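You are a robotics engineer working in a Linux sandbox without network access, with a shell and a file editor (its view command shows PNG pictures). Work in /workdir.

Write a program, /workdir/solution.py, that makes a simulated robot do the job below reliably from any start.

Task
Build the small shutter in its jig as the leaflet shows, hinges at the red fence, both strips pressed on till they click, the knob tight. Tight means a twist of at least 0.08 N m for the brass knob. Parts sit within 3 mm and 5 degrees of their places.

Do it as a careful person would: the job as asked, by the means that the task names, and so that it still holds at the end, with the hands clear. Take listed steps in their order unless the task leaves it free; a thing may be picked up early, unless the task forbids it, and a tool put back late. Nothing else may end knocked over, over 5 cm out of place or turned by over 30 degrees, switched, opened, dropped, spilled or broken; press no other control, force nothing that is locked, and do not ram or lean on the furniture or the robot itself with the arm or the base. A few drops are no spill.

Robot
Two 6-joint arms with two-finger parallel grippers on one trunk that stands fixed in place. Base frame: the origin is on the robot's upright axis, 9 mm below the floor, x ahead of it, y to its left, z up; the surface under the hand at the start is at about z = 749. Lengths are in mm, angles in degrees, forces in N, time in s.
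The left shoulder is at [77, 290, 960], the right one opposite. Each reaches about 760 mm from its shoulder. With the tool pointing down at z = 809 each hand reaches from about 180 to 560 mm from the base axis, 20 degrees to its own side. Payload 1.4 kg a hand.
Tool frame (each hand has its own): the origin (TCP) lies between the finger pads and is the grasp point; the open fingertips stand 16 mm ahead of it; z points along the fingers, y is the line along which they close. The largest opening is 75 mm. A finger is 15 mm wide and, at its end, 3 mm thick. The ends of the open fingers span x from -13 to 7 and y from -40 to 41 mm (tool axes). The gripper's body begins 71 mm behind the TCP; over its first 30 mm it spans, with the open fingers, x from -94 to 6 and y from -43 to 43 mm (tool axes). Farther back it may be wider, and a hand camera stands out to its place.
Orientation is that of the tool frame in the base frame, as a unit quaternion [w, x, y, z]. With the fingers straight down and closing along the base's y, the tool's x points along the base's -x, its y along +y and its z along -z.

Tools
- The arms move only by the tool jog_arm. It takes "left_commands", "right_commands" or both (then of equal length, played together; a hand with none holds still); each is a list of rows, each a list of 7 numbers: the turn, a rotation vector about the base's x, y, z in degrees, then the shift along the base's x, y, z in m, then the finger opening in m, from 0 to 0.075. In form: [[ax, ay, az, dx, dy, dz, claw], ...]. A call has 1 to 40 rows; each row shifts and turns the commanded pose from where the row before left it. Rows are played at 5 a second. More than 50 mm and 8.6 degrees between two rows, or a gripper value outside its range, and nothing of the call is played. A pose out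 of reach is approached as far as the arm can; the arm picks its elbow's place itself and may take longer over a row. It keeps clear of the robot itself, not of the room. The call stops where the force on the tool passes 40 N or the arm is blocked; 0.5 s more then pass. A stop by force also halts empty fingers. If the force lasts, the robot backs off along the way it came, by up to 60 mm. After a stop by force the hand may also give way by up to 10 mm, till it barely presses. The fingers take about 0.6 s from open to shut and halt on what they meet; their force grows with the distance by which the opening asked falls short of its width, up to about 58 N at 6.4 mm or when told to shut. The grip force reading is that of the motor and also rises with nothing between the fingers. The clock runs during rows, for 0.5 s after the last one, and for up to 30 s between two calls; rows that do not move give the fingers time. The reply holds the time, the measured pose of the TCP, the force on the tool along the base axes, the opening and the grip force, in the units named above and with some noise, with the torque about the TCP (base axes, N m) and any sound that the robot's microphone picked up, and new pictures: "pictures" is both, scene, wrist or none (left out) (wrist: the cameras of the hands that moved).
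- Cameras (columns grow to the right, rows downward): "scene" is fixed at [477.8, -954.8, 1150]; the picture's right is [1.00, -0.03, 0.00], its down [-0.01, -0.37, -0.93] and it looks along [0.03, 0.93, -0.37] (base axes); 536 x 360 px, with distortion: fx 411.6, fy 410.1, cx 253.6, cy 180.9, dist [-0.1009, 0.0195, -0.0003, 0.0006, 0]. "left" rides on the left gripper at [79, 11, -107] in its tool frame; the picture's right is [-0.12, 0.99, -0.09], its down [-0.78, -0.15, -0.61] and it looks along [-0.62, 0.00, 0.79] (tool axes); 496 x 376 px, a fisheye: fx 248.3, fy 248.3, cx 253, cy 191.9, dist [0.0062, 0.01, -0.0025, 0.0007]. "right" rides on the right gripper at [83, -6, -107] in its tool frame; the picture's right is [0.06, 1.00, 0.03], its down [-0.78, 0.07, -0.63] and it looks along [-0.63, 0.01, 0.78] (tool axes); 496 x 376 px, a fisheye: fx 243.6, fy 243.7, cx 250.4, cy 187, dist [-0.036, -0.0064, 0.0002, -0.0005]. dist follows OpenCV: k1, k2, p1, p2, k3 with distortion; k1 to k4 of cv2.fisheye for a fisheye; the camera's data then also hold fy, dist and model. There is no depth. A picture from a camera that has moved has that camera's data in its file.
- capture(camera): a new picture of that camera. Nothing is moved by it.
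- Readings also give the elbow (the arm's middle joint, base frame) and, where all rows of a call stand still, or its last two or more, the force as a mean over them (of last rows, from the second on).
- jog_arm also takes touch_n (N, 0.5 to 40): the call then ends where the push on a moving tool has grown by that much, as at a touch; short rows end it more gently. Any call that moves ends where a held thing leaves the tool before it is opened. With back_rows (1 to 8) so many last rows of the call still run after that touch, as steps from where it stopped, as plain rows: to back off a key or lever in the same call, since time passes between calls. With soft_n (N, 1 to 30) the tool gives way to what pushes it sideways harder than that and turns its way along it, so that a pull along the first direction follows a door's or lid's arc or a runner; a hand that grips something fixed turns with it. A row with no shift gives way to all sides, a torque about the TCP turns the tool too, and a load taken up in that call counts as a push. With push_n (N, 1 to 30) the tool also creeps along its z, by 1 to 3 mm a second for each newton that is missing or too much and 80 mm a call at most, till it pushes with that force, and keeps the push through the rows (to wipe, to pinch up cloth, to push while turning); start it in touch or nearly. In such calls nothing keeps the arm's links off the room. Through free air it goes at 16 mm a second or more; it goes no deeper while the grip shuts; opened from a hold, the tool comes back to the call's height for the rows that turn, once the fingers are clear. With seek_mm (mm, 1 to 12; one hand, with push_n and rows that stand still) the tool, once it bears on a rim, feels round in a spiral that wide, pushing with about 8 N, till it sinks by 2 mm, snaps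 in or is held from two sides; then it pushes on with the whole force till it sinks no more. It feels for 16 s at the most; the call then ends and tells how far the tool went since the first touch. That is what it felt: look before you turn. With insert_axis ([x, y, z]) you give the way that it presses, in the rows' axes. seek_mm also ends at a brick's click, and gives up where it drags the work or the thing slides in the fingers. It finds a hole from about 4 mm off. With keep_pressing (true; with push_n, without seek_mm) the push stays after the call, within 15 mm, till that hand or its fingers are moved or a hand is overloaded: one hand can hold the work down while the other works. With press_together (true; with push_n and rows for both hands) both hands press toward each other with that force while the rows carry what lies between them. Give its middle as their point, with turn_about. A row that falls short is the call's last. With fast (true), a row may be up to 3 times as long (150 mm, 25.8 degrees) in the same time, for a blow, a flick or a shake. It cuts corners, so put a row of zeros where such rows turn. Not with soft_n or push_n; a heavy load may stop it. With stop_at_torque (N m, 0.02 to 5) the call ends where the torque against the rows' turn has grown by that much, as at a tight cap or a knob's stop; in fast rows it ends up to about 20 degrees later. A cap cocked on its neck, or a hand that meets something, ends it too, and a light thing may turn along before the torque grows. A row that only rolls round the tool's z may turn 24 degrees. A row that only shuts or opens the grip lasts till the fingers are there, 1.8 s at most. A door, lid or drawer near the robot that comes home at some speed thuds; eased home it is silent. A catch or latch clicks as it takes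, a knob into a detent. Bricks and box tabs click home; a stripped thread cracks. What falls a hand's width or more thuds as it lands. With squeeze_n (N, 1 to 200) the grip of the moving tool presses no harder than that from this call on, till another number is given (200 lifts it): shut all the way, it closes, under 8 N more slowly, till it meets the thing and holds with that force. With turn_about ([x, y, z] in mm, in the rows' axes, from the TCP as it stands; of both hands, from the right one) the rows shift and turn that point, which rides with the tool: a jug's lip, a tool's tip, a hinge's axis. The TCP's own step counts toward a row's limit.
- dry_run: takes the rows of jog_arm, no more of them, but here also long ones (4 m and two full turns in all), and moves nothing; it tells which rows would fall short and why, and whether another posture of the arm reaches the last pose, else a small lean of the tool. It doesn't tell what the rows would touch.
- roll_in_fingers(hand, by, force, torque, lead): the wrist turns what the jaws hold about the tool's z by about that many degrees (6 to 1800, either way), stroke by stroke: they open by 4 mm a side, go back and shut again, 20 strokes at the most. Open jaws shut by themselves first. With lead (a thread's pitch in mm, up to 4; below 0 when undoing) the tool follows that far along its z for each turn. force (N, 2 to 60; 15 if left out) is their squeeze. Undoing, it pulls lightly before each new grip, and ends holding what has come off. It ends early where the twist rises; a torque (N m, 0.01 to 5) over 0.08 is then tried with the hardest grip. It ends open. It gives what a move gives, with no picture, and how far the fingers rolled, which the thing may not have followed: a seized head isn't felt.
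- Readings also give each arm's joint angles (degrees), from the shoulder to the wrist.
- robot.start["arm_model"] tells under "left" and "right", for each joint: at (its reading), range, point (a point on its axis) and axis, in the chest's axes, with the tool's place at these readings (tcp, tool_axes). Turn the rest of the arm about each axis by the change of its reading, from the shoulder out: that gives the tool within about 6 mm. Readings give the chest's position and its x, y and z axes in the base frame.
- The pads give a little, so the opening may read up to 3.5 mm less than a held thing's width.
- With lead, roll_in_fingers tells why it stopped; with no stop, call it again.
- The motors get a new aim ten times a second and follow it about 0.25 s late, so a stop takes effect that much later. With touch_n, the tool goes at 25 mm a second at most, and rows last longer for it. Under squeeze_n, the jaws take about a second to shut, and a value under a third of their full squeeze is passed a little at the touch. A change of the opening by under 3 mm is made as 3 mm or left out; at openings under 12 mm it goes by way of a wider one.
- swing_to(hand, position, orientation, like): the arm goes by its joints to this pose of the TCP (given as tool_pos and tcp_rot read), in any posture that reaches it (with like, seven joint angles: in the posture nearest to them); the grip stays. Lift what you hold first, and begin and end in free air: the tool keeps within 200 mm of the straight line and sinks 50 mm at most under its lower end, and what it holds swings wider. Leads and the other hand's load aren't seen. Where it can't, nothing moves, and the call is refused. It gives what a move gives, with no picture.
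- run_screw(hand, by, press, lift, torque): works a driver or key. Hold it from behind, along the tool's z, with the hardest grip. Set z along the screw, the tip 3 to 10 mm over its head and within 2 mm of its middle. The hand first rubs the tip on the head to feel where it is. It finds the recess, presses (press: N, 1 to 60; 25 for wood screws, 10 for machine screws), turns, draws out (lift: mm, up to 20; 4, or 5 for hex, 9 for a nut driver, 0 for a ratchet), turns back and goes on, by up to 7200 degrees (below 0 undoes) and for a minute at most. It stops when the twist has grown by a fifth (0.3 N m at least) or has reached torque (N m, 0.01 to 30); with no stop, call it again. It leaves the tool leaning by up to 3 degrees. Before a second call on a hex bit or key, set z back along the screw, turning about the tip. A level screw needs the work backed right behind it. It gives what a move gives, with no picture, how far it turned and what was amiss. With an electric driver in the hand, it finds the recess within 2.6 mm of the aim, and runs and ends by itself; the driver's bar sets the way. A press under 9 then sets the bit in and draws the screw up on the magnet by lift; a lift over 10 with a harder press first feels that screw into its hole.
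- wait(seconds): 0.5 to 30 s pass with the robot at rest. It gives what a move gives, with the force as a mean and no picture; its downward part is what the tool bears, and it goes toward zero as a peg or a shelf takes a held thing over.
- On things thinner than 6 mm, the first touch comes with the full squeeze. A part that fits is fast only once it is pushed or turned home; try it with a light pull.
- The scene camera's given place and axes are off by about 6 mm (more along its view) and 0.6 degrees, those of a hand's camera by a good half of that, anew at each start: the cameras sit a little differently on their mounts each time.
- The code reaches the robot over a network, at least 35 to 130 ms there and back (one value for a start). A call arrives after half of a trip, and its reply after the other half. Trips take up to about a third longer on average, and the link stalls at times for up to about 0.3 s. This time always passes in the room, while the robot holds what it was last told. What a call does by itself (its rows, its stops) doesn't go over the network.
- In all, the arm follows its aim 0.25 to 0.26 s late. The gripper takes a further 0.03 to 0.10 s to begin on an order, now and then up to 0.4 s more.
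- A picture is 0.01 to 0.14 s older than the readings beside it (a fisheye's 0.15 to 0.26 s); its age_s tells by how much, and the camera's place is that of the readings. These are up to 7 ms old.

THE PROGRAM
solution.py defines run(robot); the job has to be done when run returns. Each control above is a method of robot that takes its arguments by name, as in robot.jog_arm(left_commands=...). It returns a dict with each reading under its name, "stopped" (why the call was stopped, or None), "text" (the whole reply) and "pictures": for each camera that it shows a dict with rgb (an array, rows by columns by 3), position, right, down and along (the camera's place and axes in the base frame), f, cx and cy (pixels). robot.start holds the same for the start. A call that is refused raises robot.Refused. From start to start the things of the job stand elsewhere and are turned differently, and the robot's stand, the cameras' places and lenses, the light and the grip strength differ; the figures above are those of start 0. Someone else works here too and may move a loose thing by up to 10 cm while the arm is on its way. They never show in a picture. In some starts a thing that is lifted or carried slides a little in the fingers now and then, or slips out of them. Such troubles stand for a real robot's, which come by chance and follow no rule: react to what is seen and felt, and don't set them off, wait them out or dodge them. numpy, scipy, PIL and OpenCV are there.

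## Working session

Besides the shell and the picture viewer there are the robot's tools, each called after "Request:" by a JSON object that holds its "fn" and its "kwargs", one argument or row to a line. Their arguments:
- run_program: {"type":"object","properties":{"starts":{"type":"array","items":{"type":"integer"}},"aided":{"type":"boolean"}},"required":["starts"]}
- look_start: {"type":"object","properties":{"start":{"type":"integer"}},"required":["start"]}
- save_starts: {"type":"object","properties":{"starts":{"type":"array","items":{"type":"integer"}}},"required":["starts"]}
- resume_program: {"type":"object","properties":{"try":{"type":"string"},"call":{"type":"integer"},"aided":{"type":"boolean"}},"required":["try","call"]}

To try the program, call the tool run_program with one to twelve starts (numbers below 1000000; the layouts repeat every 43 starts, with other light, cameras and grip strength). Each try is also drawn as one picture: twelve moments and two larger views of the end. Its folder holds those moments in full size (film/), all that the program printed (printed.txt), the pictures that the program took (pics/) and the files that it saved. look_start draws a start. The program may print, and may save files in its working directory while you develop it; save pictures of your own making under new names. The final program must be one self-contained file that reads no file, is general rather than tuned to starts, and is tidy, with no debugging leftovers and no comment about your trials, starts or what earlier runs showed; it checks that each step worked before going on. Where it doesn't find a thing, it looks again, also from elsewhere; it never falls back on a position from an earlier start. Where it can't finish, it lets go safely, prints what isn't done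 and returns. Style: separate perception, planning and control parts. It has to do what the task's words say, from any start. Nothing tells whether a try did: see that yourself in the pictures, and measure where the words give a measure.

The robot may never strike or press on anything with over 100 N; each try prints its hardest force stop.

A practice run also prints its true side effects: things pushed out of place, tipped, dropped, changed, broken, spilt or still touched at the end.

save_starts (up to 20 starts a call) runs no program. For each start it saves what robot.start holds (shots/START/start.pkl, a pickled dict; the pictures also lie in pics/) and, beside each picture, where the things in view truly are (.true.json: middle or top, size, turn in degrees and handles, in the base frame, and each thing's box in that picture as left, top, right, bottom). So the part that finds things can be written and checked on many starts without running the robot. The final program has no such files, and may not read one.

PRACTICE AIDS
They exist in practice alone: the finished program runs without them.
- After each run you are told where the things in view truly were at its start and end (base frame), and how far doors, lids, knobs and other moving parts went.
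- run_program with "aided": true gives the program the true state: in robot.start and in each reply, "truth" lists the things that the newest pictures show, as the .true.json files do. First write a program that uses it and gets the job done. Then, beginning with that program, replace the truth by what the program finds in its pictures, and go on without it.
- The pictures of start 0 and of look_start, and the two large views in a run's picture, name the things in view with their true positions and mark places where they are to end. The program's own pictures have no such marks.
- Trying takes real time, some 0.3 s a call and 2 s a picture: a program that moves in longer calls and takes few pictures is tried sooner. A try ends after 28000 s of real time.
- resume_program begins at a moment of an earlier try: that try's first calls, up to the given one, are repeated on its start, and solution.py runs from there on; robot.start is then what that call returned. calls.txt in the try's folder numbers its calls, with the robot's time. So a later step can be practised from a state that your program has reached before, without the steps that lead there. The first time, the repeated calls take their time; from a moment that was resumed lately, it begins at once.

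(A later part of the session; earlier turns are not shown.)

```bash
cd /workdir && cat src/c_finder.py
```

```text
class Plan:
    """The coolness of a level square around a point, merged from several views, as seen from above."""
    CELL = 2.5

    def __init__(self, scene, views, middle, reach, height, tone=lambda view: view.tones[..., 1]):
        self.middle, self.reach = np.array(middle[:2]), reach
        x, y = np.meshgrid(*[np.arange(-reach, reach + 1, self.CELL) + m for m in self.middle])
        self.points = np.dstack([x, y, np.full_like(x, scene.table.pose[2, 3] + height)]).astype(np.float32)
        total, weights = np.zeros(x.shape), np.full(x.shape, 1e-9)
        for view in views:
            camera = scene.enter(view)
            local = apply(inv(camera).astype(np.float32), self.points)
            pixels = scene.lenses[view.hand].project(local)
            steep = (camera[2, 3] - self.points[..., 2]) / norm(local)
            weight = resample(view.clear, pixels, cv2.INTER_NEAREST) * (steep > 0.3) * steep ** 8
            total += weight * (resample(tone(view), pixels) - np.median(resample(tone(view), scene.grey[view.hand][None])))
            weights += weight
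        self.seen = weights > 1e-6
        self.coolness = (total / weights).astype(np.float32)

    def along(self, pose, xs, y):
        cells = (apply(pose, np.c_[xs, 0 * xs + y, 0 * xs])[:, :2] - self.middle + self.reach) / self.CELL
        return resample(self.coolness, cells[None])[0]

    def spots(self, boxes, count, apart, sense=1, where=True):
        """Level poses at which a pattern of boxes (x, y, length, width, weight) fits best, with their scores."""
        size = len(self.coolness)
        values = np.where(self.seen, self.coolness, np.median(self.coolness[self.seen]) if self.seen.any() else 0)
        values = np.float32(sense * values)
        best, heading = np.full((size, size), -np.inf, np.float32), np.zeros((size, size))
        for angle in np.arange(0, 180, 2.5):
            matrix = cv2.getRotationMatrix2D([self.reach / self.CELL] * 2, angle, 1)
            turned = cv2.warpAffine(values, matrix, (size, size), borderMode=cv2.BORDER_REPLICATE)

            def mean(x, y, length, width):
                box = cv2.blur(turned, [2 * int(side / self.CELL / 2) + 1 for side in (length, width)])
                return np.roll(box, (-round(y / self.CELL), -round(x / self.CELL)), (0, 1))

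            score = cv2.warpAffine(boxes(mean), matrix, (size, size), flags=cv2.WARP_INVERSE_MAP | cv2.INTER_LINEAR)
            heading[score > best] = angle
            best = np.maximum(best, score)
        best[~(self.seen & where)] = -np.inf
        found = []
        while len(found) < count and best.max() > 0.04:
            cell = np.unravel_index(best.argmax(), best.shape)
            pose = shift(*self.points[cell][:2]) @ turn('z', heading[cell])
            found.append((best[cell], pose))
            best[(np.abs(apply(inv(pose), self.points)[..., :2]) < apart).all(-1)] = -np.inf
        return found


def bar_pattern(length, width):
    """A bar that is cooler than both its sides in each of its thirds, and cooler than what lies beyond its ends."""
    def score(mean):
        thirds = [mean(x, 0, length / 3, width - 4) for x in (-length / 3, 0, length / 3)]
        sides = [mean(0, y * (width / 2 + 9), length, 10) for y in (-1, 1)]
        ends = sum(mean(x * (length / 2 - 12), 0, 20, width - 4) - mean(x * (length / 2 + 12), 0, 20, width - 4)
                   for x in (-1, 1))
        return 0.7 * (np.minimum.reduce(thirds) - 0.7 * np.maximum(*sides) - 0.3 * np.minimum(*sides)) + 0.15 * ends
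    return score


def comb_pattern(scale):
    """Eight slats side by side in their rack."""
    def score(mean):
        pitch, length = RACK_PITCH * scale, 140 * scale
        return (sum(mean(0, (k - 3.5) * pitch, length, 7) for k in range(8)) / 8
                - sum(mean(0, (k - 4) * pitch, length, 7) for k in range(9)) / 9)
    return score


PLAIN, MARKED = ('hinged stile', 'two-hole strip'), ('studded stile', 'three-hole strip')
ROUGHLY_LEVEL = np.array([6, 4, 0.1, 0.1, 0.05, 1.5])
FIRST_SPREAD = {'jig': [8, 4, 0, 0.02, 0.02, 1.5], 'rack': [6, 5, 0, 0.02, 0.02, 1.5], 'slat': [3, 0.5, 0.3, 3, 0.1, 0.5],
                'knob': [2, 2, 0.1, 0.1, 0.1, 0], 'rest': np.zeros(6), 'leaflet': np.zeros(6)}


class Finder:
    """Finds things whose place isn't known: guesses from plans of the bench, each tested on the pictures."""

    def __init__(self, scene):
        self.scene = scene

    def best_views(self, views, thing, count):
        """The views that together show most of a thing."""
        points, worth = apply(thing.body()[1], thing.shape.samples[::4, :3]), []
        for view in views:
            camera = self.scene.enter(view)
            local = apply(inv(camera), points)
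            clear = resample(view.clear, self.scene.lenses[view.hand].project(local[:, None]), cv2.INTER_NEAREST)[:, 0]
            worth.append(clear * (camera[2, 3] - points[:, 2]) ** 2 / norm(local) ** 3)
        worth, chosen = np.array(worth), []
        for _ in range(min(count, len(views))):
            chosen.append(worth.sum(1).argmax())
            worth *= np.where(worth[chosen[-1]] > 0, 0.5, 1)
            worth[chosen] = -1
        return [views[k] for k in chosen]

    def settle_on(self, views, guesses, least=0.6, count=3):
        """Tries guesses (thing, parent, local pose, spread) on the views and keeps the best if it is good enough."""
        scene, before, results = self.scene, self.scene.save(), []
        for thing, parent, local, spread in guesses:
            scene.put(thing, parent, local, spread)
            if not results:
                views = self.best_views(views, thing, count)
            match = sum((scene.track(view, [thing])[thing] for view in views), Match())
            trace('guess', thing.kind, thing.pose[:3, 3], match.counts, match.share, match.score)
            results.append((match, thing, scene.save()))
            scene.restore(before)
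        match, thing, after = max(results, key=lambda result: result[0].score)
        if match.share < least or match.seen < 12:
            return None
        scene.restore(after)
        return thing

    def lying(self, thing, spot, height=0.0):
        return spot @ shift(z=thing.half[2] + height * self.scene.scale)

    def jig(self, views):
        """The jig is found by its red fence."""
        scene, fences = self.scene, []
        for view in views:
            plan = Plan(scene, [view], (500, 0), 450, JIG_RIM)
            fences += [(score, spot, view) for score, spot in plan.spots(bar_pattern(334, 12), 1, 0, sense=-1)]
        for _, spot, view in sorted(fences, key=lambda fence: -fence[0])[:3]:
            guesses = [(scene.jig, scene.table, spot @ turn('z', angle) @ shift(y=-104), FIRST_SPREAD['jig'])
                       for angle in (0, 180)]
            if self.settle_on([view], guesses, least=0.55):
                return

    def refit(self, views, first_doubt, orders):
        """Fits the arms' errors and all known things anew. A false match misleads later ones, so orders are compared."""
        scene, results = self.scene, []
        scene.doubt = first_doubt.copy()
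        for thing in scene.known():
            scene.put(thing, thing.parent, thing.local, FIRST_SPREAD.get(thing.kind, ROUGHLY_LEVEL))
        things, start = [thing for thing in scene.known() if thing.kind not in FITTINGS[1:]], scene.save()
        for _ in range(orders):
            scene.restore(start)
            score = 0
            for view in scene.random.permutation(views):
                before, match = scene.save(), sum(scene.track(view, things).values(), Match())
                score += match.score
                if match.share < 0.6:
                    scene.restore(before)
            results.append((score, scene.save()))
        trace('refit', [round(result[0]) for result in results])
        scene.restore(max(results, key=lambda result: result[0])[1])

    def unexplained(self, points):
        """Which points are on the bench, in front of the leaflet and not on a loose thing that is known."""
        on_jig = apply(inv(self.scene.jig.pose), points)
        free = (np.abs(on_jig[..., 0]) < 680) & (on_jig[..., 1] > -260) & (on_jig[..., 1] < 560)
        for thing in self.scene.known():
            local = apply(inv(thing.pose), points)
            if thing.kind == 'leaflet':
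                free &= (local[..., 1] < 0) | (np.abs(local[..., 0]) > thing.half[0] + 0.1 * local[..., 1])
            elif thing.kind not in FITTINGS:
                local = apply(inv(thing.pose), points * [1, 1, 0] + [0, 0, thing.pose[2, 3]])
                free &= (np.abs(local) > thing.half + 5).any(-1)
        return free

    def leaflet(self, views):
        """The leaflet's foot is a long step from wood to paper behind the red fence."""
        scene, leaflet = self.scene, self.scene.all('leaflet')[0]
        plan = Plan(scene, views, apply(scene.jig.pose, [0, 280, 0]), 550, 0)
        on_jig = apply(inv(scene.jig.pose), plan.points)
        behind = (np.abs(on_jig[..., 0]) < 220) & (on_jig[..., 1] > 125) & (on_jig[..., 1] < 420)

        plan.coolness = plan.coolness.clip(np.percentile(plan.coolness[behind], 15), None)

        def foot(mean):
            steps = np.sort([mean(x, 6, 90, 8) - mean(x, -8, 90, 10) for x in (-135, -45, 45, 135)], 0)
            return np.maximum(steps[:3].mean(0), -steps[1:].mean(0))

        for score, spot in plan.spots(foot, 4, (100, 15), where=behind):
            facing = spot[:3, 1] @ scene.jig.pose[:3, 1]
            spot = spot @ turn('z', 180 * (facing < 0))
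            xs = np.arange(-350, 351, 5.0)
            step = plan.along(spot, xs, 6) - plan.along(spot, xs, -7)
            usual = np.median(step[40:100])
            if abs(facing) > 0.8 and usual > 0.05:
                gain = np.cumsum(step.clip(0, 0.7 * usual) - 0.3 * usual)
                width = xs - xs[:, None]
                merit = np.where((width > 370) & (width < 500), gain - gain[:, None], -np.inf)
                ends = xs[list(np.unravel_index(merit.argmax(), merit.shape))]
                leaflet.shape = leaflet_shape((np.ptp(ends) / 2 + 5) / scene.scale)
                scene.put(leaflet, scene.jig, inv(scene.jig.local) @ spot @ shift(ends.mean(), -2), np.zeros(6))
                return

    def knob(self, views):
        """The knob is a small spot that is yellower than the wood around it."""
        scene, knob = self.scene, self.scene.all('knob')[0]
        plan = Plan(scene, views, apply(scene.jig.pose, [0, 100, 0]), 450, 10, lambda view: view.blueness)
        free = self.unexplained(plan.points) & plan.seen
        blue = np.where(plan.seen, plan.coolness, 9).clip(None, np.percentile(plan.coolness[free], 50))
        disc = cv2.getStructuringElement(cv2.MORPH_ELLIPSE, (17, 17))
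        yellow = free * cv2.GaussianBlur(cv2.morphologyEx(blue, cv2.MORPH_BLACKHAT, disc), (0, 0), 2.5)
        for _ in range(3):
            spot = plan.points[np.unravel_index(yellow.argmax(), yellow.shape)]
            trace('round', spot, yellow.max())
            around = spot + np.vstack([np.zeros(3), *[reach * turn('z', np.arange(0, 360, 40))[:, :3, 0] for reach in (7, 14)]])
            guesses = [(knob, scene.table, self.lying(knob, shift(*at[:2])), FIRST_SPREAD['knob']) for at in around]
            if yellow.max() < 0.13 or self.settle_on(views, guesses, count=5):
                return
            yellow[norm(plan.points - spot) < 25] = 0

    def recognise(self, views, thing):
        """Tells a long part's kind and heading by its top: a stud or hole in the middle, and slots along one side."""
        x, y = np.meshgrid(np.arange(-56, 57), [-11, 11, -3, -1.5, 0, 1.5, 3])
        points, marks = apply(thing.pose, np.dstack([x, y, 0 * y + thing.half[2]])), []
        slots = np.hanning(x.shape[1]) * np.exp(2j * np.pi * x[0] / np.diff(SLOT_MOUTHS)[0]) / 28
        for view in self.best_views(views, thing, 8):
            pixels = self.scene.lenses[view.hand].project(apply(inv(self.scene.enter(view)), points))
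            if resample(view.clear, pixels, cv2.INTER_NEAREST).all():
                tones = resample(view.tones, pixels)[..., :2]
                odd = norm((tones[2:] - np.median(tones[2:, np.abs(x[0]) < 25], (0, 1))) * [1, 2])
                marks.append([np.mean(odd[:, np.abs(x[0]) <= 5] ** 2) ** 0.5, *np.abs(tones[:2, :, 0] @ slots)])
        if not marks:
            return thing.kind, 0
        middle, *sides = np.median(marks[:4], 0)
        trace('marks', thing.kind, middle, *sides)
        if max(sides) < 0.08:
            return 'three-hole strip' if middle > 0.045 else 'two-hole strip', 0
        return 'studded stile' if middle > 0.045 else 'hinged stile', 180 * ((middle > 0.045) != (sides[1] > sides[0]))

    def parts(self, views, things):
        """Finds stiles, strips and rails that lie as they were laid out."""
        scene = self.scene
        plan = Plan(scene, views, apply(scene.jig.pose, [0, 80, 0]), 750, 20)

        def settle(spot, kinds, angles=(0, 180)):
            missing = {thing.kind: thing for thing in things if thing.kind.endswith(kinds) and not thing.found}
            guesses = [(thing, scene.table, self.lying(thing, spot @ turn('z', angle), REST_TOP * ('strip' in kind)),
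                        ROUGHLY_LEVEL) for kind, thing in missing.items() for angle in angles[:1 + ('stile' in kind)]]
            return guesses and self.settle_on(views, guesses)

        for kinds, length in ((('stile', 'strip'), 310), (('rail',), 194)):
            free = self.unexplained(plan.points)
            for _, spot in plan.spots(bar_pattern(length * scene.scale, 33), 7, (length / 2, 24), where=free):
                before, thing = scene.save(), settle(spot, kinds)
                if thing and 'rail' not in kinds:
                    (kind, angle), spot = self.recognise(views, thing), shift(z=-thing.local[2, 3]) @ thing.local
                    if angle or kind != thing.kind:
                        scene.restore(before)
                        settle(spot, kind, [angle])

    def rack(self, views):
        scene, rack = self.scene, self.scene.all('rack')[0]
        plan = Plan(scene, views, apply(scene.jig.pose, [0, 80, 0]), 750, 22)
        for _, spot in plan.spots(comb_pattern(scene.scale), 3, (60, 15), where=self.unexplained(plan.points)):
            before = scene.save()
            scene.put(rack, scene.table, spot, FIRST_SPREAD['rack'])
            for k, slat in enumerate(scene.all('slat')):
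                local = self.lying(slat, shift(y=(k - 3.5) * RACK_PITCH * scene.scale), RACK_FLOOR)
                scene.put(slat, rack, local, [0, 0.5, 0.3, 3, 0.1, 0.5])
            chosen = self.best_views(views, rack, 3)
            for view in chosen:
                scene.track(view, scene.all('slat'), short=False)
            good = [self.settle_on(chosen, [(slat, rack, slat.local, [10, 0.5, 0.3, 3, 0.1, 0.3])], least=0.4)
                    for slat in scene.all('slat')]
            if sum(map(bool, good)) >= 6:
                return
            scene.restore(before)

    def rest(self):
        """The rest lies under the two strips."""
        scene, strips = self.scene, self.scene.all('strip')
        if all(strip.found for strip in strips):
            local = strips[0].local.copy()
            local[:3, 3] = (strips[0].local[:3, 3] + strips[1].local[:3, 3]) * [0.5, 0.5, 0]
            scene.put(scene.all('rest')[0], scene.table, local, np.zeros(6))
```

```bash
cd /workdir && cat src/d_planning.py src/f_control.py src/g_survey.py
```

```text
# ======================================================================================================================
# Planning: free ways, places to look from, grasps, and how a part gets to its seat
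# ======================================================================================================================

TRUNK = link_shape((-150, 135), (-410, 410), (300, 1040))
WALL = [link_shape((-1100, -655), (-600, 900), (0, 135)), link_shape((-1100, -740), (-600, 900), (0, 900))]
FINGERS_DOWN = turn('y', 180)


def posture(hand, inward, reach, height, tilt=0.0, lean=0.0, roll=0.0):
    """Joint angles that put the fingers, pointing about down, at polar coordinates around the arm's first axis."""
    swing = inward * (-1 if hand == 'left' else 1)
    return backward(hand, shift(*SHOULDER[hand][:2]) @ turn('z', swing) @ shift(reach, 0, height)
                    @ turn('y', 180 - tilt) @ turn('x', lean) @ turn('z', roll))


def between(hand, start, goal, stride, angle):
    """Postures on the straight way in joint space, without the start, at most this far apart."""
    places = forward(hand, np.linspace(start, goal, 9))[:, :3, 3]
    count = max(8 * norm(np.diff(places, axis=0)).max() / stride, np.abs(goal - start).sum() / angle / 1.6, 1)
    return list(np.linspace(start, goal, int(np.ceil(count)) + 1)[1:])


class Body:
    """A shape at a pose, ready for distance tests."""

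    def __init__(self, shape, pose, padding=0.0):
        self.shape, self.back, self.padding = shape, inv(pose), padding
        self.points = apply(pose, shape.points)
        self.low, self.high = self.points.min(0) - padding, self.points.max(0) + padding

    def room(self, other, enough):
        """The distance to another body, if that is less than enough."""
        if max((self.low - other.high).max(), (other.low - self.high).max()) > enough:
            return enough
        padding = self.padding + other.padding
        for one, two in ((self, other), (other, self)):
            points, reach = apply(two.back, one.points), max(enough + padding, 0)
            points = points[((points > two.shape.low - reach) & (points < two.shape.high + reach)).all(1)]
            if len(points):
                enough = min(enough, two.shape.distance(points).min() - padding)
        return enough


def padded_arm(frames, gap, extra=0.0):
    return [Body(*body, padding + extra) for body, padding in zip(arm_bodies(frames, gap), (0, 0, 4, 10, 10))]


class Space:
    """What one arm, with the thing that it holds, has to keep clear of."""
    MARGIN = 16.0

    def __init__(self, scene, hand, without=(), alone=False):
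        self.hand, self.tool, self.floor = hand, scene.tools[hand], scene.table.pose[2, 3]
        other = scene.tools[OTHER[hand]]
        things = [thing for thing in scene.known() if thing not in without]
        self.held = [thing for thing in things if thing.parent is self.tool]
        self.bodies = [Body(*thing.body(), 14 * (thing.kind == 'leaflet')) for thing in things if thing not in self.held]
        self.bodies.append(Body(TRUNK, shift(), -self.MARGIN))
        if scene.jig.found:
            self.bodies += [Body(shape, scene.jig.pose, -self.MARGIN) for shape in WALL]
        if not alone:
            self.bodies += padded_arm(other.frames, other.gap, 20)

    def room_for(self, bodies, enough, floor=True):
        if floor:
            enough = min(enough, *[body.low[2] - self.floor for body in bodies])
        for body, obstacle in itertools.product(bodies, self.bodies):
            enough = body.room(obstacle, enough)
        return enough

    def room(self, joints, gap=None, enough=MARGIN, floor=True):
        frames = self.tool.frames_at(joints)
        held = [Body(*thing.body(frames[6] @ thing.local)) for thing in self.held]
        enough = min(enough, body_room(frames[6]) + self.MARGIN)
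        return self.room_for(padded_arm(frames, self.tool.gap if gap is None else gap) + held, enough, floor)

    def route(self, goal, gap=None):
        """Postures that lead freely from where the arm is to the goal, or None."""
        start = self.tool.joints
        ends = [(forward(self.hand, end)[:3, 3], self.room(end, gap) - 3) for end in (start, goal)]

        def free(one, two):
            for joints in between(self.hand, one, two, 22, 7):
                place = forward(self.hand, joints)[:3, 3]
                needed = min(self.MARGIN, *[room + 0.2 * norm(place - end) for end, room in ends])
                if self.room(joints, gap, needed) < needed:
                    return False
            return True

        def withdrawn(joints, up, out=0):
            change = [out if self.hand == 'left' else -out, -up, 0, up, 0, 0]
            return np.clip(joints + change, JOINT_LOW + 3, JOINT_HIGH - 3)

        def tucked(joints):
            return np.r_[joints[0], 15, 82, 72, 0, joints[5]]

        middle = (start + goal) / 2
        for detour in ([], [withdrawn(middle, 6)], [withdrawn(middle, 14)], [withdrawn(start, 7), withdrawn(goal, 7)],
                       [withdrawn(start, 3, 15), withdrawn(goal, 3, 15)], [tucked(middle)], [tucked(start), tucked(goal)]):
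            stops = [start, *detour, goal]
            if all(map(free, stops, stops[1:])):
                return stops[1:]
        random, trees = np.random.default_rng(0), ([[start]], [[goal]])
        for k in range(300):
            tree, other = trees[k % 2], trees[1 - k % 2]
            branch = tree[random.integers(len(tree))]
            stop = withdrawn(random.normal(0.8 * branch[-1] + 0.2 * tucked(branch[-1]), [14, 8, 8, 12, 12, 20]), 0)
            if free(branch[-1], stop):
                tree.append(branch + [stop])
                nearest = min(other, key=lambda twig: norm(twig[-1] - stop))
                if free(stop, nearest[-1]):
                    return (tree[-1] + nearest[::-1])[::-1 if k % 2 else 1][1:]
        return None


class Lookout:
    """Chooses postures from which a hand's camera sees given points well."""

    def __init__(self, scene, hand):
        self.scene, self.hand = scene, hand
        drawn = np.random.default_rng(0).uniform([-60, 200, 800, -25, -25, -105], [85, 560, 1040, 35, 25, 105], (9000, 6))
        postures = posture(hand, *drawn.T)
        self.postures = postures[joint_room(postures) > 5]
        mount = scene.cameras[hand].local
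        self.cameras = forward(hand, self.postures) @ mount
        field = scene.lenses[hand].clear_field(hand_bodies(inv(mount), OPEN))
        self.field = ((cv2.distanceTransform(field, cv2.DIST_L2, 3) - 6) / 30).clip(0, 1)

    def worth(self, cameras, points):
        """How well each of the cameras sees each of the points: about 1 from 300 mm straight above."""
        rays = points - cameras[:, None, :3, 3]
        clear = resample(self.field, self.scene.lenses[self.hand].project(rays @ cameras[:, :3, :3]), cv2.INTER_NEAREST)
        return clear * unit(rays)[..., 2] ** 2 * 300 / norm(rays).clip(170)

    def route(self, points, weights=1.0, unlike=(), others=()):
        """The way to the best free posture, or None.

        Its camera is away from the places in unlike, and it leaves room for the other arm's postures in others.
        """
        worth = self.worth(self.cameras, points) ** 0.5 * weights
        worth *= 1 - np.abs(self.postures - self.scene.tools[self.hand].joints).sum(1, keepdims=True) / 2000
        for place in unlike:
            worth *= (norm(self.cameras[:, None, :3, 3] - place) / 90).clip(0.5, 1)
        space, other = Space(self.scene, self.hand), self.scene.tools[OTHER[self.hand]]
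        for joints in others:
            space.bodies += padded_arm(other.frames_at(joints), other.gap, 20)
        free = []
        for k in np.argsort(-worth.sum(1))[:min(1500, np.count_nonzero(worth.sum(1)))]:
            if len(free) < 25 and space.room(self.postures[k], OPEN, 35) >= 35:
                eye = self.cameras[k, :3, 3]
                for shape, pose in other.bodies():
                    hidden, along = shape.cast(apply(inv(pose), eye), (points - eye) @ pose[:3, :3])[:2]
                    worth[k, hidden[along < 1]] = 0
                free.append(k)
        routes = (space.route(self.postures[k], OPEN) for k in sorted(free, key=lambda k: -worth[k].sum())[:4])
        return next(filter(None, routes), None)


# ======================================================================================================================
# Control: moving soft arms with sticky joints
# ======================================================================================================================

LAG = np.array([0.3, 0.85, 0.5, 0.25, 0.38, 0.36])
SHAKE = LAG * [1, 1, -1, 1, 1, 1]
STIFFNESS = np.radians([80, 80, 80, 11, 11, 11])
FULL_SQUEEZE = 200
FADING = np.linspace(1.8, 0.6, 8) * (-1) ** np.arange(8)


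class Trouble(Exception):
    """A step didn't work out; the job looks again and tries anew."""


class Lost(Trouble):
    """A thing isn't where it was believed to be."""

    def __init__(self, thing):
        super().__init__("the %s isn't where it should be" % thing.kind)
        self.thing = thing


class Arm:
    """Moves one arm. Its aim is the posture that it would come to rest in if its joints had no friction."""

    def __init__(self, robot, scene, hand):
        self.robot, self.scene, self.hand, self.tool = robot, scene, hand, scene.tools[hand]
        self.aim, self.opening, self.reply, self.heard = self.tool.joints, OPEN, robot.start, ''

    def take(self, reply):
        self.reply = reply
        self.heard += str(reply.get('heard', ''))
        for hand, tool in self.scene.tools.items():
            tool.follow(read_joints(hand, reply), reply[hand + '_finger_gap'])

    def rows(self, postures):
        """Rows for jog_arm that lead through the postures, each with the posture that it ends in."""
        rows, last = [], self.aim
        for joints in postures:
            before, after = forward(self.hand, last), forward(self.hand, joints)
            step = np.r_[to_twist(after @ inv(before))[3:], (after - before)[:3, 3] / 1000]
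            parts = int(max(norm(step[:3]) / 8.3, norm(step[3:]) / 0.048)) + 1
            row = [*map(float, step / parts), float(self.opening / 1000)]
            rows += [(row, reached) for reached in np.linspace(last, joints, parts + 1)[1:]]
            last = joints
        return rows

    def play(self, postures, opening=None, **options):
        """Commands the postures one after the other. Tells whether the arm went through them all."""
        self.opening = self.opening if opening is None else min(opening, OPEN)
        rows = self.rows(postures)
        for first in range(0, len(rows), 40):
            commands, reached = zip(*rows[first:first + 40])
            self.take(self.robot.jog_arm(**{self.hand + '_commands': list(commands)}, **options))
            self.aim = reached[-1]
            if self.reply['stopped'] or any('out of reach' in key for key in self.reply):
                trace('stopped', self.hand, self.reply['stopped'], {k: v for k, v in self.reply.items() if 'reach' in k})
                self.aim = self.tool.joints
                return False
        return True

    def travel(self, route, opening=None):
        """Follows a route through free air and waits till the arm is at rest."""
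        if route is None:
            raise Trouble('no free way for the %s arm' % self.hand)
        stops = [self.aim, *route]
        postures = [joints for pair in zip(stops, stops[1:]) for joints in between(self.hand, *pair, 32, 7)]
        if not self.play(postures + postures[-1:] * 2, opening):
            raise Trouble('the %s arm was stopped on its way' % self.hand)
        self.aim = np.clip(self.aim, self.tool.joints - LAG - 1.2, self.tool.joints + LAG + 1.2)

    def shake(self, goal, opening=None):
        """Moves to a posture and shakes the joints loose there with a fading to and fro."""
        shaken = [goal + SHAKE * share for share in FADING]
        if not self.play(between(self.hand, self.aim, goal, 12, 5) + shaken + [goal], opening):
            raise Trouble('the %s arm met something' % self.hand)

    def settle(self, pose, sideways=1.0, upward=3.0, opening=None):
        """Brings the tool to a pose in free air, within the tolerances if it can, and learns from what it misses by."""
        goal = self.reaching(pose)
        wanted = forward(self.hand, goal)
        for gain in (0.45, 0.35, 0.3, 0.3):
            self.shake(goal, opening)
            self.aim = goal + gain * (self.tool.joints - goal)
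            reached = forward(self.hand, self.tool.joints)
            off, turned = (reached - wanted)[:3, 3], to_twist(reached @ inv(wanted))[5]
            trace('settle', self.hand, goal[2].round(), off, turned)
            if norm([*off[:2], 2 * turned]) < sideways and abs(off[2]) < upward:
                return

    def reaching(self, pose, slack=2.5):
        joints = self.tool.joints_for(pose)
        if joint_room(joints) < -slack:
            raise Trouble('out of reach of the %s arm' % self.hand)
        return joints

    def strain(self, joints, force):
        """How far past a posture the joints have to be told to go for the fingertips to press with a force in N."""
        frames = joint_frames(self.hand, joints)
        rates = (adjoint(shift(*-apply(frames[6], [0, 0, FINGERTIP]))) @ joint_twists(frames))[:3]
        return np.degrees(rates.T @ force) / 1000 / STIFFNESS

    def glide(self, *poses, stride=3.0, force=(0, 0, 0)):
        """Moves the tool straight through the poses, its joints kept loose and commanded ahead of their lag."""
        postures, last = [], self.tool.joints
        for start, pose in zip((self.tool.pose, *poses), poses):
            way, goal = to_twist(inv(start) @ pose), self.reaching(pose)
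            count = int(max(norm(way[:3]), 2 * norm(way[3:])) / stride) + 2
            ahead, last = LAG * np.clip((goal - last) / 0.25, -1, 1), goal
            postures += [self.reaching(start @ from_twist(way * share), 6) + 0.5 * ahead
                         for share in np.sin(np.linspace(0, np.pi / 2, count + 1)[1:]) ** 2]
        postures = [joints + 0.7 * SHAKE * (-1) ** k for k, joints in enumerate(postures + [last + 0.3 * ahead] * 2)]
        return self.play([joints + self.strain(joints, force) for joints in postures + [last]])

    def feel_in(self, pose, rows=79):
        """Bears down lightly at a pose while a growing sideways force goes round, so that a peg finds its hole."""
        joints = self.reaching(pose)
        ahead = LAG * np.clip(self.strain(joints, [0, 0, -10]), -1, 1) * [0, 1, 1, 0, 0, 0]
        forces = turn('z', 57 * np.arange(rows))[:, :3, :3] @ np.linspace([0.3, 0, -1.2], [2.4, 0, -3], rows)[..., None]
        self.play([joints + 0.5 * ahead + 0.5 * SHAKE * (-1) ** k + self.strain(joints, force[:, 0])
                   for k, force in enumerate(forces)] + [joints + self.strain(joints, [0, 0, -3])])

    def rise(self, height):
        """Lifts the tool straight up, and also inward where the arm is too short for that."""
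        inward = unit((SHOULDER[self.hand] - self.tool.pose[:3, 3]) * [1, 1, 0])
        for pose in shift(*np.outer(inward, [0, 10, 25, 50, -15])) @ shift(z=height) @ self.tool.pose:
            if joint_room(self.tool.joints_for(pose)) > min(joint_room(self.tool.joints) - 1, 0):
                return self.glide(pose, stride=8)

    def push(self, force, rows=4):
        """Leans on what the hand or its load touches with a force in N, and lets up again. Gives the force read."""
        rest = self.tool.joints
        strain, rising = self.strain(rest, force), np.linspace(0, 1, int(norm(force) / 3) + 2)[1:]
        self.play([rest + strain * share for share in rising] + [rest + strain + SHAKE * (-1) ** k for k in range(rows)]
                  + [rest + strain])
        felt = np.array(self.reply[self.hand + '_contact_force'])
        trace('pushed', force, felt, self.tool.joints - rest)
        self.play(list(np.linspace(self.aim, self.tool.joints, len(rising) // 2 + 2)[1:]))
        return felt

    def twist(self, poses):
        """Turns what the hand holds through the poses, bearing down lightly. Gives the torque read against the turn."""
        if not self.play([joints + self.strain(joints, [0, 0, -2]) for joints in map(self.reaching, poses)]):
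            raise Trouble('the %s arm met something' % self.hand)
        return self.reply[self.hand + '_wrist_torque'][2]

    def grip(self, opening, squeeze=FULL_SQUEEZE):
        self.play([self.aim] * (2 if squeeze == FULL_SQUEEZE else 5), opening, squeeze_n=squeeze)
        return self.tool.gap

    def look(self):
        tools = self.scene.tools.items()
        return View(self.hand, self.robot.capture(camera=self.hand)['pictures'][self.hand],
                    {hand: tool.joints for hand, tool in tools}, {hand: tool.gap for hand, tool in tools})


# ======================================================================================================================
# The job: getting to know the bench, then part after part
# ======================================================================================================================


class Survey:
    """Moves the cameras about till the things that aren't known are found."""

    def __init__(self, scene, arms, start):
        self.scene, self.arms, self.finder = scene, arms, Finder(scene)
        joints = {hand: tool.joints for hand, tool in scene.tools.items()}
        self.views = [View(hand, start['pictures'][hand], joints, dict.fromkeys(HANDS, OPEN)) for hand in HANDS]
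        for view in self.views:
            scene.calibrate_mount(view)
        self.lookouts = {hand: Lookout(scene, hand) for hand in HANDS}

    def look_from(self, hand, route):
        if route:
            self.arms[hand].travel(route, OPEN)
            self.views.append(self.arms[hand].look())
        return bool(route)

    def resume(self):
        """Returns the belief about the arms from older views to the present."""
        self.scene.enter(self.views[-1])

    def park(self, hand):
        """Takes an arm out of the other's way."""
        space, arm = Space(self.scene, hand), self.arms[hand]
        for inward in (-40, -25, -10, 0):
            joints = posture(hand, inward, 270, 970)
            if space.room(joints, enough=40) >= 40 or not inward:
                if np.abs(joints - arm.tool.joints).max() > 3:
                    arm.travel(space.route(joints))
                return

    def first_look(self):
        """Finds the jig and the leaflet from high postures close to the trunk."""
        scene, leaflet = self.scene, self.scene.all('leaflet')[0]
        for inward, reach, height in ((0, 300, 985), (28, 320, 985), (15, 240, 985), (30, 260, 960), (12, 350, 965)):
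            for hand in sorted(HANDS, key=lambda hand: abs(scene.tools[hand].pose[1, 3])):
                if self.look_from(hand, Space(scene, hand).route(posture(hand, inward, reach, height))):
                    scene.calibrate_mount(self.views[-1])
            if inward:
                before, first_doubt = scene.save(), scene.doubt.copy()
                self.finder.jig(self.views)
                if scene.jig.found:
                    self.finder.refit(self.views, first_doubt, 6)
                    self.finder.leaflet(self.views)
                if leaflet.found:
                    self.resume()
                    return first_doubt
                scene.restore(before)
        raise Trouble("the jig and the leaflet weren't found")

    def cover(self, points, wanted, most):
        """Takes new views, with whichever hand is nearer, till each of the points was seen well enough."""
        seen, places = np.zeros(len(points)), []
        for _ in range(most):
            lacking = (wanted - seen).clip(0)
            if lacking.mean() < 0.1 * wanted:
                break
            side = np.average(np.tanh(points[:, 1] / 100), weights=lacking)
            for hand in HANDS[::1 if side > 0 else -1]:
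                lookout = self.lookouts[hand]
                if self.look_from(hand, lookout.route(points, lacking, places)):
                    camera = self.scene.cameras[hand].pose
                    seen += lookout.worth(camera[None], points)[0]
                    places.append(camera[:3, 3])
                    break

    def bench(self):
        """Points on the part of the bench where the kit is laid out."""
        x, y = np.meshgrid(np.arange(-560, 561, 56.0), np.arange(-130, 300, 52.0))
        points = apply(self.scene.jig.pose, np.c_[x.ravel(), y.ravel(), 0 * x.ravel() + 20])
        return points[self.finder.unexplained(points)]

    def find_kit(self):
        scene, finder = self.scene, self.finder
        first_doubt = self.first_look()
        for most in (10, 6, 6):
            self.cover(self.bench(), 1.3, most)
            finder.refit(self.views, first_doubt, 4)
            finder.leaflet(self.views)
            for _ in range(2):
                parts = [thing for thing in scene.all('stile', 'strip', 'rail') if not thing.found]
                if parts:
                    finder.parts(self.views, parts)
                if any(thing.found for thing in parts):
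                    finder.refit(self.views, first_doubt, 2)
            if not scene.all('rack')[0].found:
                finder.rack(self.views)
            if not scene.all('knob')[0].found:
                finder.knob(self.views)
            finder.rest()
            self.resume()
            missing = {thing.kind for thing in scene.things if not thing.found}
            trace('!survey', len(self.views), missing)
            if not missing:
                break
        scene.mark_bench()

    def search(self, thing):
        """Looks for a thing around the place where it was last believed to be."""
        scene = self.scene
        x, y = np.meshgrid(*[np.linspace(-1, 1, 7) * (100 + thing.half[0] / 2)] * 2)
        points = np.c_[x.ravel() + thing.pose[0, 3], y.ravel() + thing.pose[1, 3], 0 * x.ravel() + scene.table.pose[2, 3] + 20]
        self.views = []
        self.cover(points, 2, 4)
        if not self.views:
            raise Trouble('no place to look from')
        if thing.kind == 'knob':
            self.finder.knob(self.views)
        else:
            self.finder.parts(self.views, [thing])
        self.resume()
        trace('!search', thing.kind, thing.found, thing.pose[:3, 3])
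        if not thing.found:
            raise RuntimeError('lost')
```

```bash
cd /workdir && cat src/e_transfer.py
```

```text
def symmetries(kind):
    """The turns in its own frame after which a part looks the same."""
    if kind == 'knob':
        return turn('z', np.arange(0, 360, 15))
    return np.array([np.eye(4), turn('z', 180), turn('x', 180), turn('y', 180)])[:1 if 'stile' in kind else 4]


def rolled(half, lean):
    """How a bar of this half size moves in its own frame as it is rolled over a lower edge."""
    y, z = np.sign(lean) * (2.5 - half[1]), 2.5 - half[2]
    return shift(0, y, z) @ turn('x', lean) @ shift(0, -y, -z)


def upper_face(pose):
    """The quarter turns about its length that bring a part's z nearest to straight up."""
    return turn('x', -90 * round(np.degrees(np.arctan2(pose[2, 1], pose[2, 2])) / 90))


class Seat:
    """A part's place in the jig. The part goes in against its own z and is guided over the given depth.

    It may come in rolled about its length by one of the leans, and then falls level when it is let go.
    """

    def __init__(self, scene, name, kind, pose, depth, leans=(0,)):
        self.scene, self.name, self.kind, self.depth, self.leans = scene, name, kind, depth, np.array(leans)
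        self.nominal, self.thing, self.fast = shift(z=JIG_FLOOR) @ pose, None, False

    @property
    def local(self):
        return shift(*self.nominal[:3, 3] * (self.scene.scale - 1)) @ self.nominal

    @property
    def pose(self):
        return self.scene.jig.pose @ self.local

    @property
    def resting(self):
        """The part's pose in the jig; the knob stands higher till it is screwed down."""
        return self.local @ shift(z=KNOB_THREAD * (self.kind == 'knob' and not self.fast))

    @property
    def done(self):
        return bool(self.thing) and (self.fast or not self.kind.endswith(('strip', 'knob')))

    def way_in(self, lean):
        """The part's poses against the seat, from where it is lined up to where it is let go."""
        leaning = rolled(SHAPES[self.kind].half, lean)
        if self.kind != 'slat':
            return [shift(z=self.depth + 7) @ leaning, inv(self.local) @ self.resting @ leaning]
        last = 13 + abs(lean) / 4
        one_end_first = (3.5, 42, -5), (3.5, 29, -5), (-4.5, 28, -5), (-4.5, last + 1, -2), (0, last, 0)
        return [turn('x', SLOT_LEAN - SLAT_LEAN) @ shift(x, 0, z) @ leaning @ turn('y', pitch)
                for x, z, pitch in one_end_first]


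def leaflet_steps(scene):
    """The seats of each step of the leaflet: stiles, rails, right-hand slats, left-hand slats, strips, knob."""
    across, slat_height, sides = turn('z', 90), 16.1, np.linspace(-1, 1, 7)
    slat_xs = SLOT_MOUTHS[::-1] - (STILE_TOP - slat_height) * np.tan(np.radians(SLOT_LEAN))
    return [
        [Seat(scene, kind, kind, shift(0, y, STILE_TOP / 2), JIG_RIM - JIG_FLOOR, 9 * sides)
         for kind, y in (('hinged stile', STILE_Y), ('studded stile', -STILE_Y))],
        [Seat(scene, side + ' cross rail', 'cross rail', shift(x, 0, LAP_TOP + 7.55) @ across, DOWEL_TOP - LAP_TOP)
         for side, x in (('right', DOWEL_X), ('left', -DOWEL_X))],
        *[[Seat(scene, 'slat %d from the right' % (k + 1), 'slat', shift(x, 0, slat_height) @ turn('y', SLAT_LEAN) @ across,
                28, range(-28, 5, 4))] for k, x in enumerate(slat_xs)],
        [Seat(scene, kind, kind, shift(0, y, STILE_TOP + 3.5), top - STILE_TOP, 7.5 * sides)
         for kind, y, top in (('two-hole strip', STILE_Y, DOWEL_TOP), ('three-hole strip', -STILE_Y, STUD_TOP))],
        [Seat(scene, 'knob', 'knob', shift(0, -STILE_Y, STILE_TOP + 20), STUD_TOP - STILE_TOP - 7)],
    ]


class Grasps:
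    """The ways to hold a thing: tool poses in its frame, the direction of each back from the thing, and their cost."""
    TILTS = (-30, -20, -10, 0, 10, 20, 30, 38, 44)

    def __init__(self, thing):
        half = thing.half
        if thing.kind == 'knob':
            grid = [0], np.arange(0, 360, 15), self.TILTS + (47, 50), [0]
        else:
            grid = (0, 90, 180, 270), (0, 180), self.TILTS, np.array([0, .15, -.15, .3, -.3, .5, -.5, .7, -.7, .85, -.85])
        face, heading, self.tilt, self.along = (values.ravel() for values in np.meshgrid(*grid))
        on_side = face % 180 > 0
        self.width, height = 2 * np.where(on_side, half[2], half[1]), 2 * np.where(on_side, half[1], half[2])
        self.depth = np.interp(height, (5, 7, 15, 28, 30), (4.3, 6.5, 11.5, 15, 16.5))
        tip = height / 2 - self.depth + 5.7 * np.abs(np.sin(np.radians(self.tilt)))
        self.pose = (turn('x', face) @ shift(self.along * half[0], 0, tip) @ turn('z', heading)
                     @ turn('y', 180 - self.tilt) @ shift(z=-FINGERTIP))
        if thing.kind == 'knob':
            self.pose = shift(z=half[2] - 5) @ turn('z', heading) @ turn('y', 180 - self.tilt) @ shift(z=7 - FINGERTIP)
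        self.way = turn('x', face)[:, :3, 2]
        self.cost = (self.tilt / 25) ** 2 + (self.along / (0.25 if 'stile' in thing.kind else 0.6)) ** 2
        self.cost[np.abs(self.along) * half[0] > 120] = np.inf

    def adopt(self, grasp):
        """Replaces the grasp that is most like the given one by it, and tells its number."""
        number = (norm((self.pose - grasp).swapaxes(1, 2)) @ [30, 90, 30, 1]).argmin()
        self.pose[number], self.cost[number] = grasp, 0
        return number


class Hold:
    """One hand's grasp of a thing at one pose, with the opening at which the fingers come and go."""

    def __init__(self, hand, pose, grasps, number, rise, which=0):
        self.hand, self.pose, self.rise, self.which = hand, pose, rise, which
        self.grasp, self.way = grasps.pose[number], grasps.way[number]
        self.width, self.depth, self.opening = grasps.width[number], grasps.depth[number], grasps.width[number] + 22

    def tool(self, pose, back=0.0):
        """The tool's pose, this far back from the grasp, if the thing has the given pose."""
        return pose @ shift(*self.way * back) @ self.grasp


def posture_cost(tool, poses):
    """Grows as the joints near their limits and the elbow comes straight."""
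    joints = tool.roughly_for(poses)
    room = np.fmin(np.fmin(joint_room(joints), (joints[..., 2] - 27) / 2), body_room(poses) / 3)
    return np.where(room > 3.5, 7 / room.clip(3.5, 25) + ((58 - joints[..., 2]).clip(0) / 16) ** 2, np.inf)


def cheapest(costs):
    """The index of the least of the costs, or None if all are endless."""
    index = np.unravel_index(np.argmin(costs), np.shape(costs))
    return index if np.isfinite(np.asarray(costs)[index]) else None


class Station:
    """What it costs one hand to hold a thing at some poses by each grasp. Room is tested only when asked for."""

    def __init__(self, scene, hand, thing, grasps, poses, rise, costs, approaches=()):
        self.hand, self.thing, self.grasps, self.poses, self.rise, self.holds = hand, thing, grasps, poses, rise, {}
        self.space = Space(scene, hand, [thing], alone=True)
        ways = np.einsum('pij,nj->pni', poses[:, :3, :3], grasps.way)
        self.cost = np.where(ways[..., 2] > 0.65, costs, np.inf)
        which, number = np.nonzero(np.isfinite(self.cost))
        low = poses[which] @ grasps.pose[number]
        passed = [low, shift(*ways[which, number].T * rise) @ low] + [on[which] @ grasps.pose[number] for on in approaches]
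        self.cost[which, number] += np.max([posture_cost(self.space.tool, tools) for tools in passed], 0)

    def tested(self, number, which=None):
        """The hold if its room was tested before; else it is tested now, which may raise its cost."""
        which = self.cost[:, number].argmin() if which is None else which
        if (which, number) in self.holds:
            return self.holds[which, number]
        hold = self.holds[which, number] = Hold(self.hand, self.poses[which], self.grasps, number, self.rise, which)
        tool, costs = self.space.tool, {}
        joints = tool.joints_for(hold.tool(hold.pose))
        for play in (11, 7, 4):
            room = self.space.room(joints, hold.width + 2 * play, 5, floor=False)
            costs[play] = 2 / play + 2 / room if room > 1 else np.inf
            if room >= 5:
                break
        play = min(costs, key=costs.get)
        hold.opening = hold.width + 2 * play
        palm = Body(PALM, hold.tool(hold.pose))
        clear = palm.room(Body(*self.thing.body(hold.pose)), 6) >= 6 and palm.low[2] > self.space.floor + 10
        self.cost[which, number] += costs[play] - 0.58 if clear else np.inf
        return None


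class Transfer:
    """Plans the next move that takes a thing toward its seat.

    A move has a hold to take the thing with and one to put it with. If it doesn't end in the seat, it ends on a
    stopover, from where another grasp goes on. A move may pass the thing from hand to hand on its way.
    """
    RISE, DETOUR_COST, FAR_COST = 32.0, 4.0, 40.0
    TAKING_LEAN = {'stile': 15, 'rail': 12, 'strip': 5, 'slat': 0, 'knob': 0}

    def __init__(self, scene, thing, seat, misses=0):
        self.scene, self.thing, self.seat, self.grasps = scene, thing, seat, Grasps(thing)
        self.grasps.cost += scene.random.uniform(0, min(misses, 4) / 2, len(self.grasps.cost))
        self.takes = self.in_hand() if thing.held else self.at_rest()
        alike, grasps = symmetries(thing.kind), self.grasps
        ways = [seat.way_in(lean) for lean in seat.leans]
        costs = 2 * (seat.leans / np.abs(seat.leans).max(initial=1)).repeat(len(alike))[:, None] ** 2
        costs = costs + grasps.cost + (grasps.along / 0.4) ** 2
        costs[:, (grasps.tilt != 0) & (thing.kind == 'knob')] = np.inf
        *approaches, poses = [np.vstack([seat.pose @ step @ alike for step in steps]) for steps in zip(*ways)]
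        self.puts = self.stations(poses, 22, [costs] * 2, approaches)

    def stations(self, poses, rise, costs, approaches=()):
        return [Station(self.scene, hand, self.thing, self.grasps, poses, rise, cost, approaches)
                for hand, cost in zip(HANDS, costs)]

    def at_rest(self):
        """A lying part can be taken by fingers that lean a little; it rolls up to them as they shut."""
        thing, face = self.thing, upper_face(self.thing.pose)
        most = self.TAKING_LEAN[thing.kind.split()[-1]]
        shares = np.linspace(-1, 1, 7) if most else np.zeros(1)
        poses = thing.pose @ face @ rolled(np.abs(thing.half @ face[:3, :3]), most * shares) @ inv(face)
        return self.stations(poses, self.RISE, [self.grasps.cost + 3 * shares[:, None] ** 2] * 2)

    def in_hand(self):
        thing = self.thing
        number, stations = self.grasps.adopt(inv(thing.local)), self.stations(thing.pose[None], 0, [np.inf] * 2)
        station = stations[HANDS.index(thing.parent.hand)]
        station.cost[0, number], station.holds[0, number] = 0, Hold(station.hand, thing.pose, self.grasps, number, 0)
        return stations

    def best(self, regrasp=False):
        moves = [None if regrasp else self.direct()]
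        detours = [self.hand_to_hand, self.by_stopover][::1 if self.thing.kind == 'slat' else -1]
        for detour, too_dear in zip(detours, (self.DETOUR_COST + 3, self.FAR_COST)):
            if all(move.cost > too_dear for move in filter(None, moves)):
                moves.append(detour())
        return min(filter(None, moves), key=lambda move: move.cost, default=None)

    def move(self, cost, take, put, passing=None, seated=True):
        return SimpleNamespace(thing=self.thing, seat=self.seat, cost=cost, take=take, put=put, passing=passing, seated=seated)

    def direct(self):
        while True:
            costs = np.array([take.cost.min(0) + put.cost.min(0) for take, put in zip(self.takes, self.puts)])
            if not cheapest(costs):
                return None
            side, number = cheapest(costs)
            take, put = self.takes[side].tested(number), self.puts[side].tested(number)
            if take and put:
                return self.move(costs.min(), take, put)

    def stopovers(self):
        """Poses in which the thing would lie free on the bench among the kit, or across the empty jig."""
        scene, thing = self.scene, self.thing
        others = [other for other in scene.known() if other is not thing]
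        back, cell = inv(scene.jig.pose), 4.0

        def cells(points):
            return np.int32(points[..., :2] / cell + 250).clip(0, 499)

        free = np.zeros((500, 500), np.uint8)
        cv2.fillConvexPoly(free, cv2.convexHull(cells(scene.bench)), 1)
        for other in others:
            cv2.fillConvexPoly(free, cv2.convexHull(cells(apply(back @ other.body()[1], other.shape.points))), 0)
        x, y, heading = (values.ravel() for values in np.meshgrid(
            np.arange(-500, 501, 20), np.arange(-160, 300, 20), np.arange(0, 360, 15)))
        flat = inv(upper_face(thing.pose))
        spots = shift(x, y, np.abs(flat[2, :3]) @ thing.half) @ turn('z', heading)
        spine = (spots @ shift(np.linspace(-1, 1, 13) * (thing.half[0] - 10))[:, None])[..., :3, 3]
        room = cv2.distanceTransform(free, cv2.DIST_L2, 5).T[tuple(cells(spine).T)].min(1) * cell
        poses = spots[room > 30] @ flat
        if thing.half[0] > 130 and all(other.parent is not scene.jig or other.kind in FITTINGS for other in others):
            across = (np.abs(x) <= 80) & (y == 0) & (np.abs(heading % 180 - 90) <= 30)
            on_rim = shift(z=JIG_RIM * scene.scale) @ spots[across] @ flat
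            space = Space(scene, HANDS[0], [thing, scene.jig], alone=True)
            clear = [space.room_for([Body(*thing.body(scene.jig.pose @ pose))], 12) >= 12 for pose in on_rim]
            poses = np.vstack([poses, on_rim[clear]])
        return scene.jig.pose @ poses[np.random.default_rng(0).permutation(len(poses))[:1500]]

    def by_stopover(self):
        poses = self.stopovers()
        if not len(poses):
            return None
        downs = self.stations(poses, self.RISE, [np.where(take.cost.min(0) < np.inf, 0, np.inf) for take in self.takes])
        ups = self.stations(poses, self.RISE + 12, [np.where(put.cost.min(0) < np.inf, 0, np.inf) for put in self.puts])
        unlike = (poses[:, None] - self.seat.pose @ symmetries(self.thing.kind)).swapaxes(2, 3)
        far = self.FAR_COST + (norm(unlike) ** 2 @ [5, 0, 0, 1e-4]).min(1)
        while True:
            first = np.hstack([take.cost.min(0) + down.cost for take, down in zip(self.takes, downs)])
            second = np.hstack([2 * up.cost + put.cost.min(0) for up, put in zip(ups, self.puts)])
            costs = first.min(1) + np.minimum(second.min(1), far)
            if not cheapest(costs):
                return None
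            which = costs.argmin()
            side, number = divmod(first[which].argmin(), len(self.grasps.cost))
            holds = [self.takes[side].tested(number), downs[side].tested(number, which)]
            if cheapest(second[which]):
                side, number = divmod(second[which].argmin(), len(self.grasps.cost))
                holds += [ups[side].tested(number, which), self.puts[side].tested(number)]
            if all(holds):
                return self.move(costs.min() + self.DETOUR_COST, *holds[:2], seated=False)

    def hand_to_hand(self):
        grasps, meeting = self.grasps, Meeting(self.scene, self.thing, self.grasps)
        apart = np.abs(grasps.along[:, None] - grasps.along) * self.thing.half[0]
        fitting = np.where((apart > 48) & (grasps.way @ grasps.way.T < 0.5), self.DETOUR_COST, np.inf)
        pairs = np.array([fitting, fitting])
        for _ in range(600):
            costs = pairs + [take.cost.min(0)[:, None] + put.cost.min(0) for take, put in zip(self.takes, self.puts[::-1])]
            if not cheapest(costs):
                break
            side, first, second = cheapest(costs)
            take, put = self.takes[side].tested(first), self.puts[1 - side].tested(second)
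            if take and put:
                passing = meeting.holds((take.hand, first), (put.hand, second))
                if passing:
                    return self.move(costs.min(), take, put, passing)
                pairs[side, first, second] = np.inf
        return None


class Meeting:
    """Finds poses in the air at which both hands can hold a thing."""
    APPROACH = 45.0

    def __init__(self, scene, thing, grasps):
        self.scene, self.grasps, self.costs, random = scene, grasps, {}, np.random.default_rng(0)
        self.poses = scene.table.pose @ shift(*random.uniform((260, -130, 110), (470, 130, 260), (20000, 3)).T)
        self.poses[:, :3, :3] = Rotation.from_quat(random.normal(size=(len(self.poses), 4))).as_matrix()
        self.spaces = {hand: Space(scene, hand, [thing], alone=True) for hand in HANDS}
        self.thing = thing

    def cost(self, hand, number):
        if (hand, number) not in self.costs:
            grasps = [shift(*self.grasps.way[number] * back) @ self.grasps.pose[number] for back in (0, self.APPROACH)]
            self.costs[hand, number] = sum(posture_cost(self.scene.tools[hand], self.poses @ grasp) for grasp in grasps)
        return self.costs[hand, number]

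    def holds(self, *sides):
        """Holds for two sides, each a hand and the number of its grasp, or None."""
        hands = [[Body(*body) for body in hand_bodies(self.grasps.pose[number], self.grasps.width[number] + 22)]
                 for _, number in sides]
        if any(one.room(two, 32) < 32 for one, two in itertools.product(*hands)):
            return None
        costs = sum(self.cost(*side) for side in sides) + self.poses[:, 2, 3] / 300
        for pose in self.poses[np.argsort(costs)[:min(20, np.isfinite(costs).sum())]]:
            holds = [Hold(hand, pose, self.grasps, number, self.APPROACH) for hand, number in sides]
            tools = [self.scene.tools[hold.hand] for hold in holds]
            arms = [padded_arm(tool.frames_at(tool.joints_for(hold.tool(pose))), hold.opening)
                    for tool, hold in zip(tools, holds)]
            if (all(one.room(two, 32) >= 32 for one, two in itertools.product(*arms))
                    and all(self.spaces[hold.hand].room_for(arm + [Body(*self.thing.body(pose))], 30) >= 30
                            for hold, arm in zip(holds, arms))):
                return holds
        return None


def plan_drag(scene, thing):
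    """For a part beyond grasping: a hand, its pose against the part with the fingertips on top, and a shift."""
    random, count = np.random.default_rng(0), 4000
    face = upper_face(thing.pose)
    top = thing.pose @ face @ shift(random.uniform(-0.5, 0.5, count) * thing.half[0], 0, np.abs(thing.half @ face[:3, 2]))
    hand = min(HANDS, key=lambda hand: norm(thing.pose[:3, 3] - SHOULDER[hand]))
    away = (thing.pose[:3, 3] - SHOULDER[hand]) * [1, 1, 0]
    outward = np.degrees(np.arctan2(away[1], away[0]))
    heading, tilt, roll, course, length = random.uniform((-25, 30, -100, -70, 30), (25, 64, 100, 70, 170), (count, 5)).T
    tools = (shift(*top[:, :3, 3].T) @ shift(z=3) @ turn('z', outward + heading) @ turn('y', 180 - tilt)
             @ turn('z', roll) @ shift(z=-FINGERTIP))
    pulls = -length[:, None] * turn('z', outward + course)[:, :3, 0]
    space = Space(scene, hand, [thing], alone=True)
    costs = sum(posture_cost(space.tool, shift(*pulls.T * share) @ shift(z=rise) @ tools)
                for share in (0, 1) for rise in (-15, 30)) + norm(away + pulls).clip(450) / 15 + tilt / 40

    def free(tool, pull):
        palm = Body(PALM, tool)
        return (palm.low[2] > space.floor + 14 and palm.room(Body(*thing.body()), 8) >= 8
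                and all(space.room_for([Body(*thing.body(moved @ thing.pose))], 8, floor=False) >= 8
                        and space.room(space.tool.joints_for(moved @ tool), 0, 8, floor=False) >= 8
                        for moved in shift(*np.outer(pull, np.linspace(1, 0.1, 7)))))

    for k in np.argsort(costs)[:np.isfinite(costs).sum()]:
        if free(tools[k], pulls[k]):
            return SimpleNamespace(thing=thing, hand=hand, touch=inv(thing.pose) @ tools[k], pull=pulls[k], cost=costs[k])
    return None


def plan_press(scene, seat, opening):
    """A hand and its pose against a strip's seat that puts the fingertips on the middle, astride the stud."""
    heading, tilt = (values.ravel() for values in np.meshgrid(np.arange(0, 360, 10), np.arange(-20, 45, 5)))
    touches = shift(z=seat.thing.half[2]) @ turn('z', heading) @ turn('y', 180 - tilt) @ shift(z=-FINGERTIP)
    spaces = [Space(scene, hand, alone=True) for hand in HANDS]
    costs = np.array([sum(posture_cost(space.tool, seat.pose @ shift(z=rise) @ touches) for rise in (-20, 30))
                      + (tilt / 25) ** 2 for space in spaces])
    while cheapest(costs):
        side, number = cheapest(costs)
        space = spaces[side]
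        if space.room(space.tool.joints_for(seat.pose @ shift(z=20) @ touches[number]), opening) > 8:
            return space.hand, touches[number]
        costs[side, number] = np.inf
    return None


def plan_stroke(scene, seat, opening):
    """The hand that can turn the knob farthest clockwise in one go, and its poses against the seat on the way."""
    grasps = Grasps(seat.thing)
    around = shift(z=KNOB_THREAD / 2) @ turn('z', np.arange(0, -720, -7.5)) @ grasps.pose[grasps.tilt == 0][0]
    strokes = []
    for hand in HANDS:
        space, stroke = Space(scene, hand, [seat.thing], alone=True), []
        for grasp, cost in zip(around, posture_cost(space.tool, seat.pose @ around)):
            free = cost < np.inf and space.room(space.tool.joints_for(seat.pose @ grasp), opening, 8) >= 8
            stroke = stroke + [grasp] if free else []
            strokes.append((hand, stroke))
    return max(strokes, key=lambda option: len(option[1]))
```

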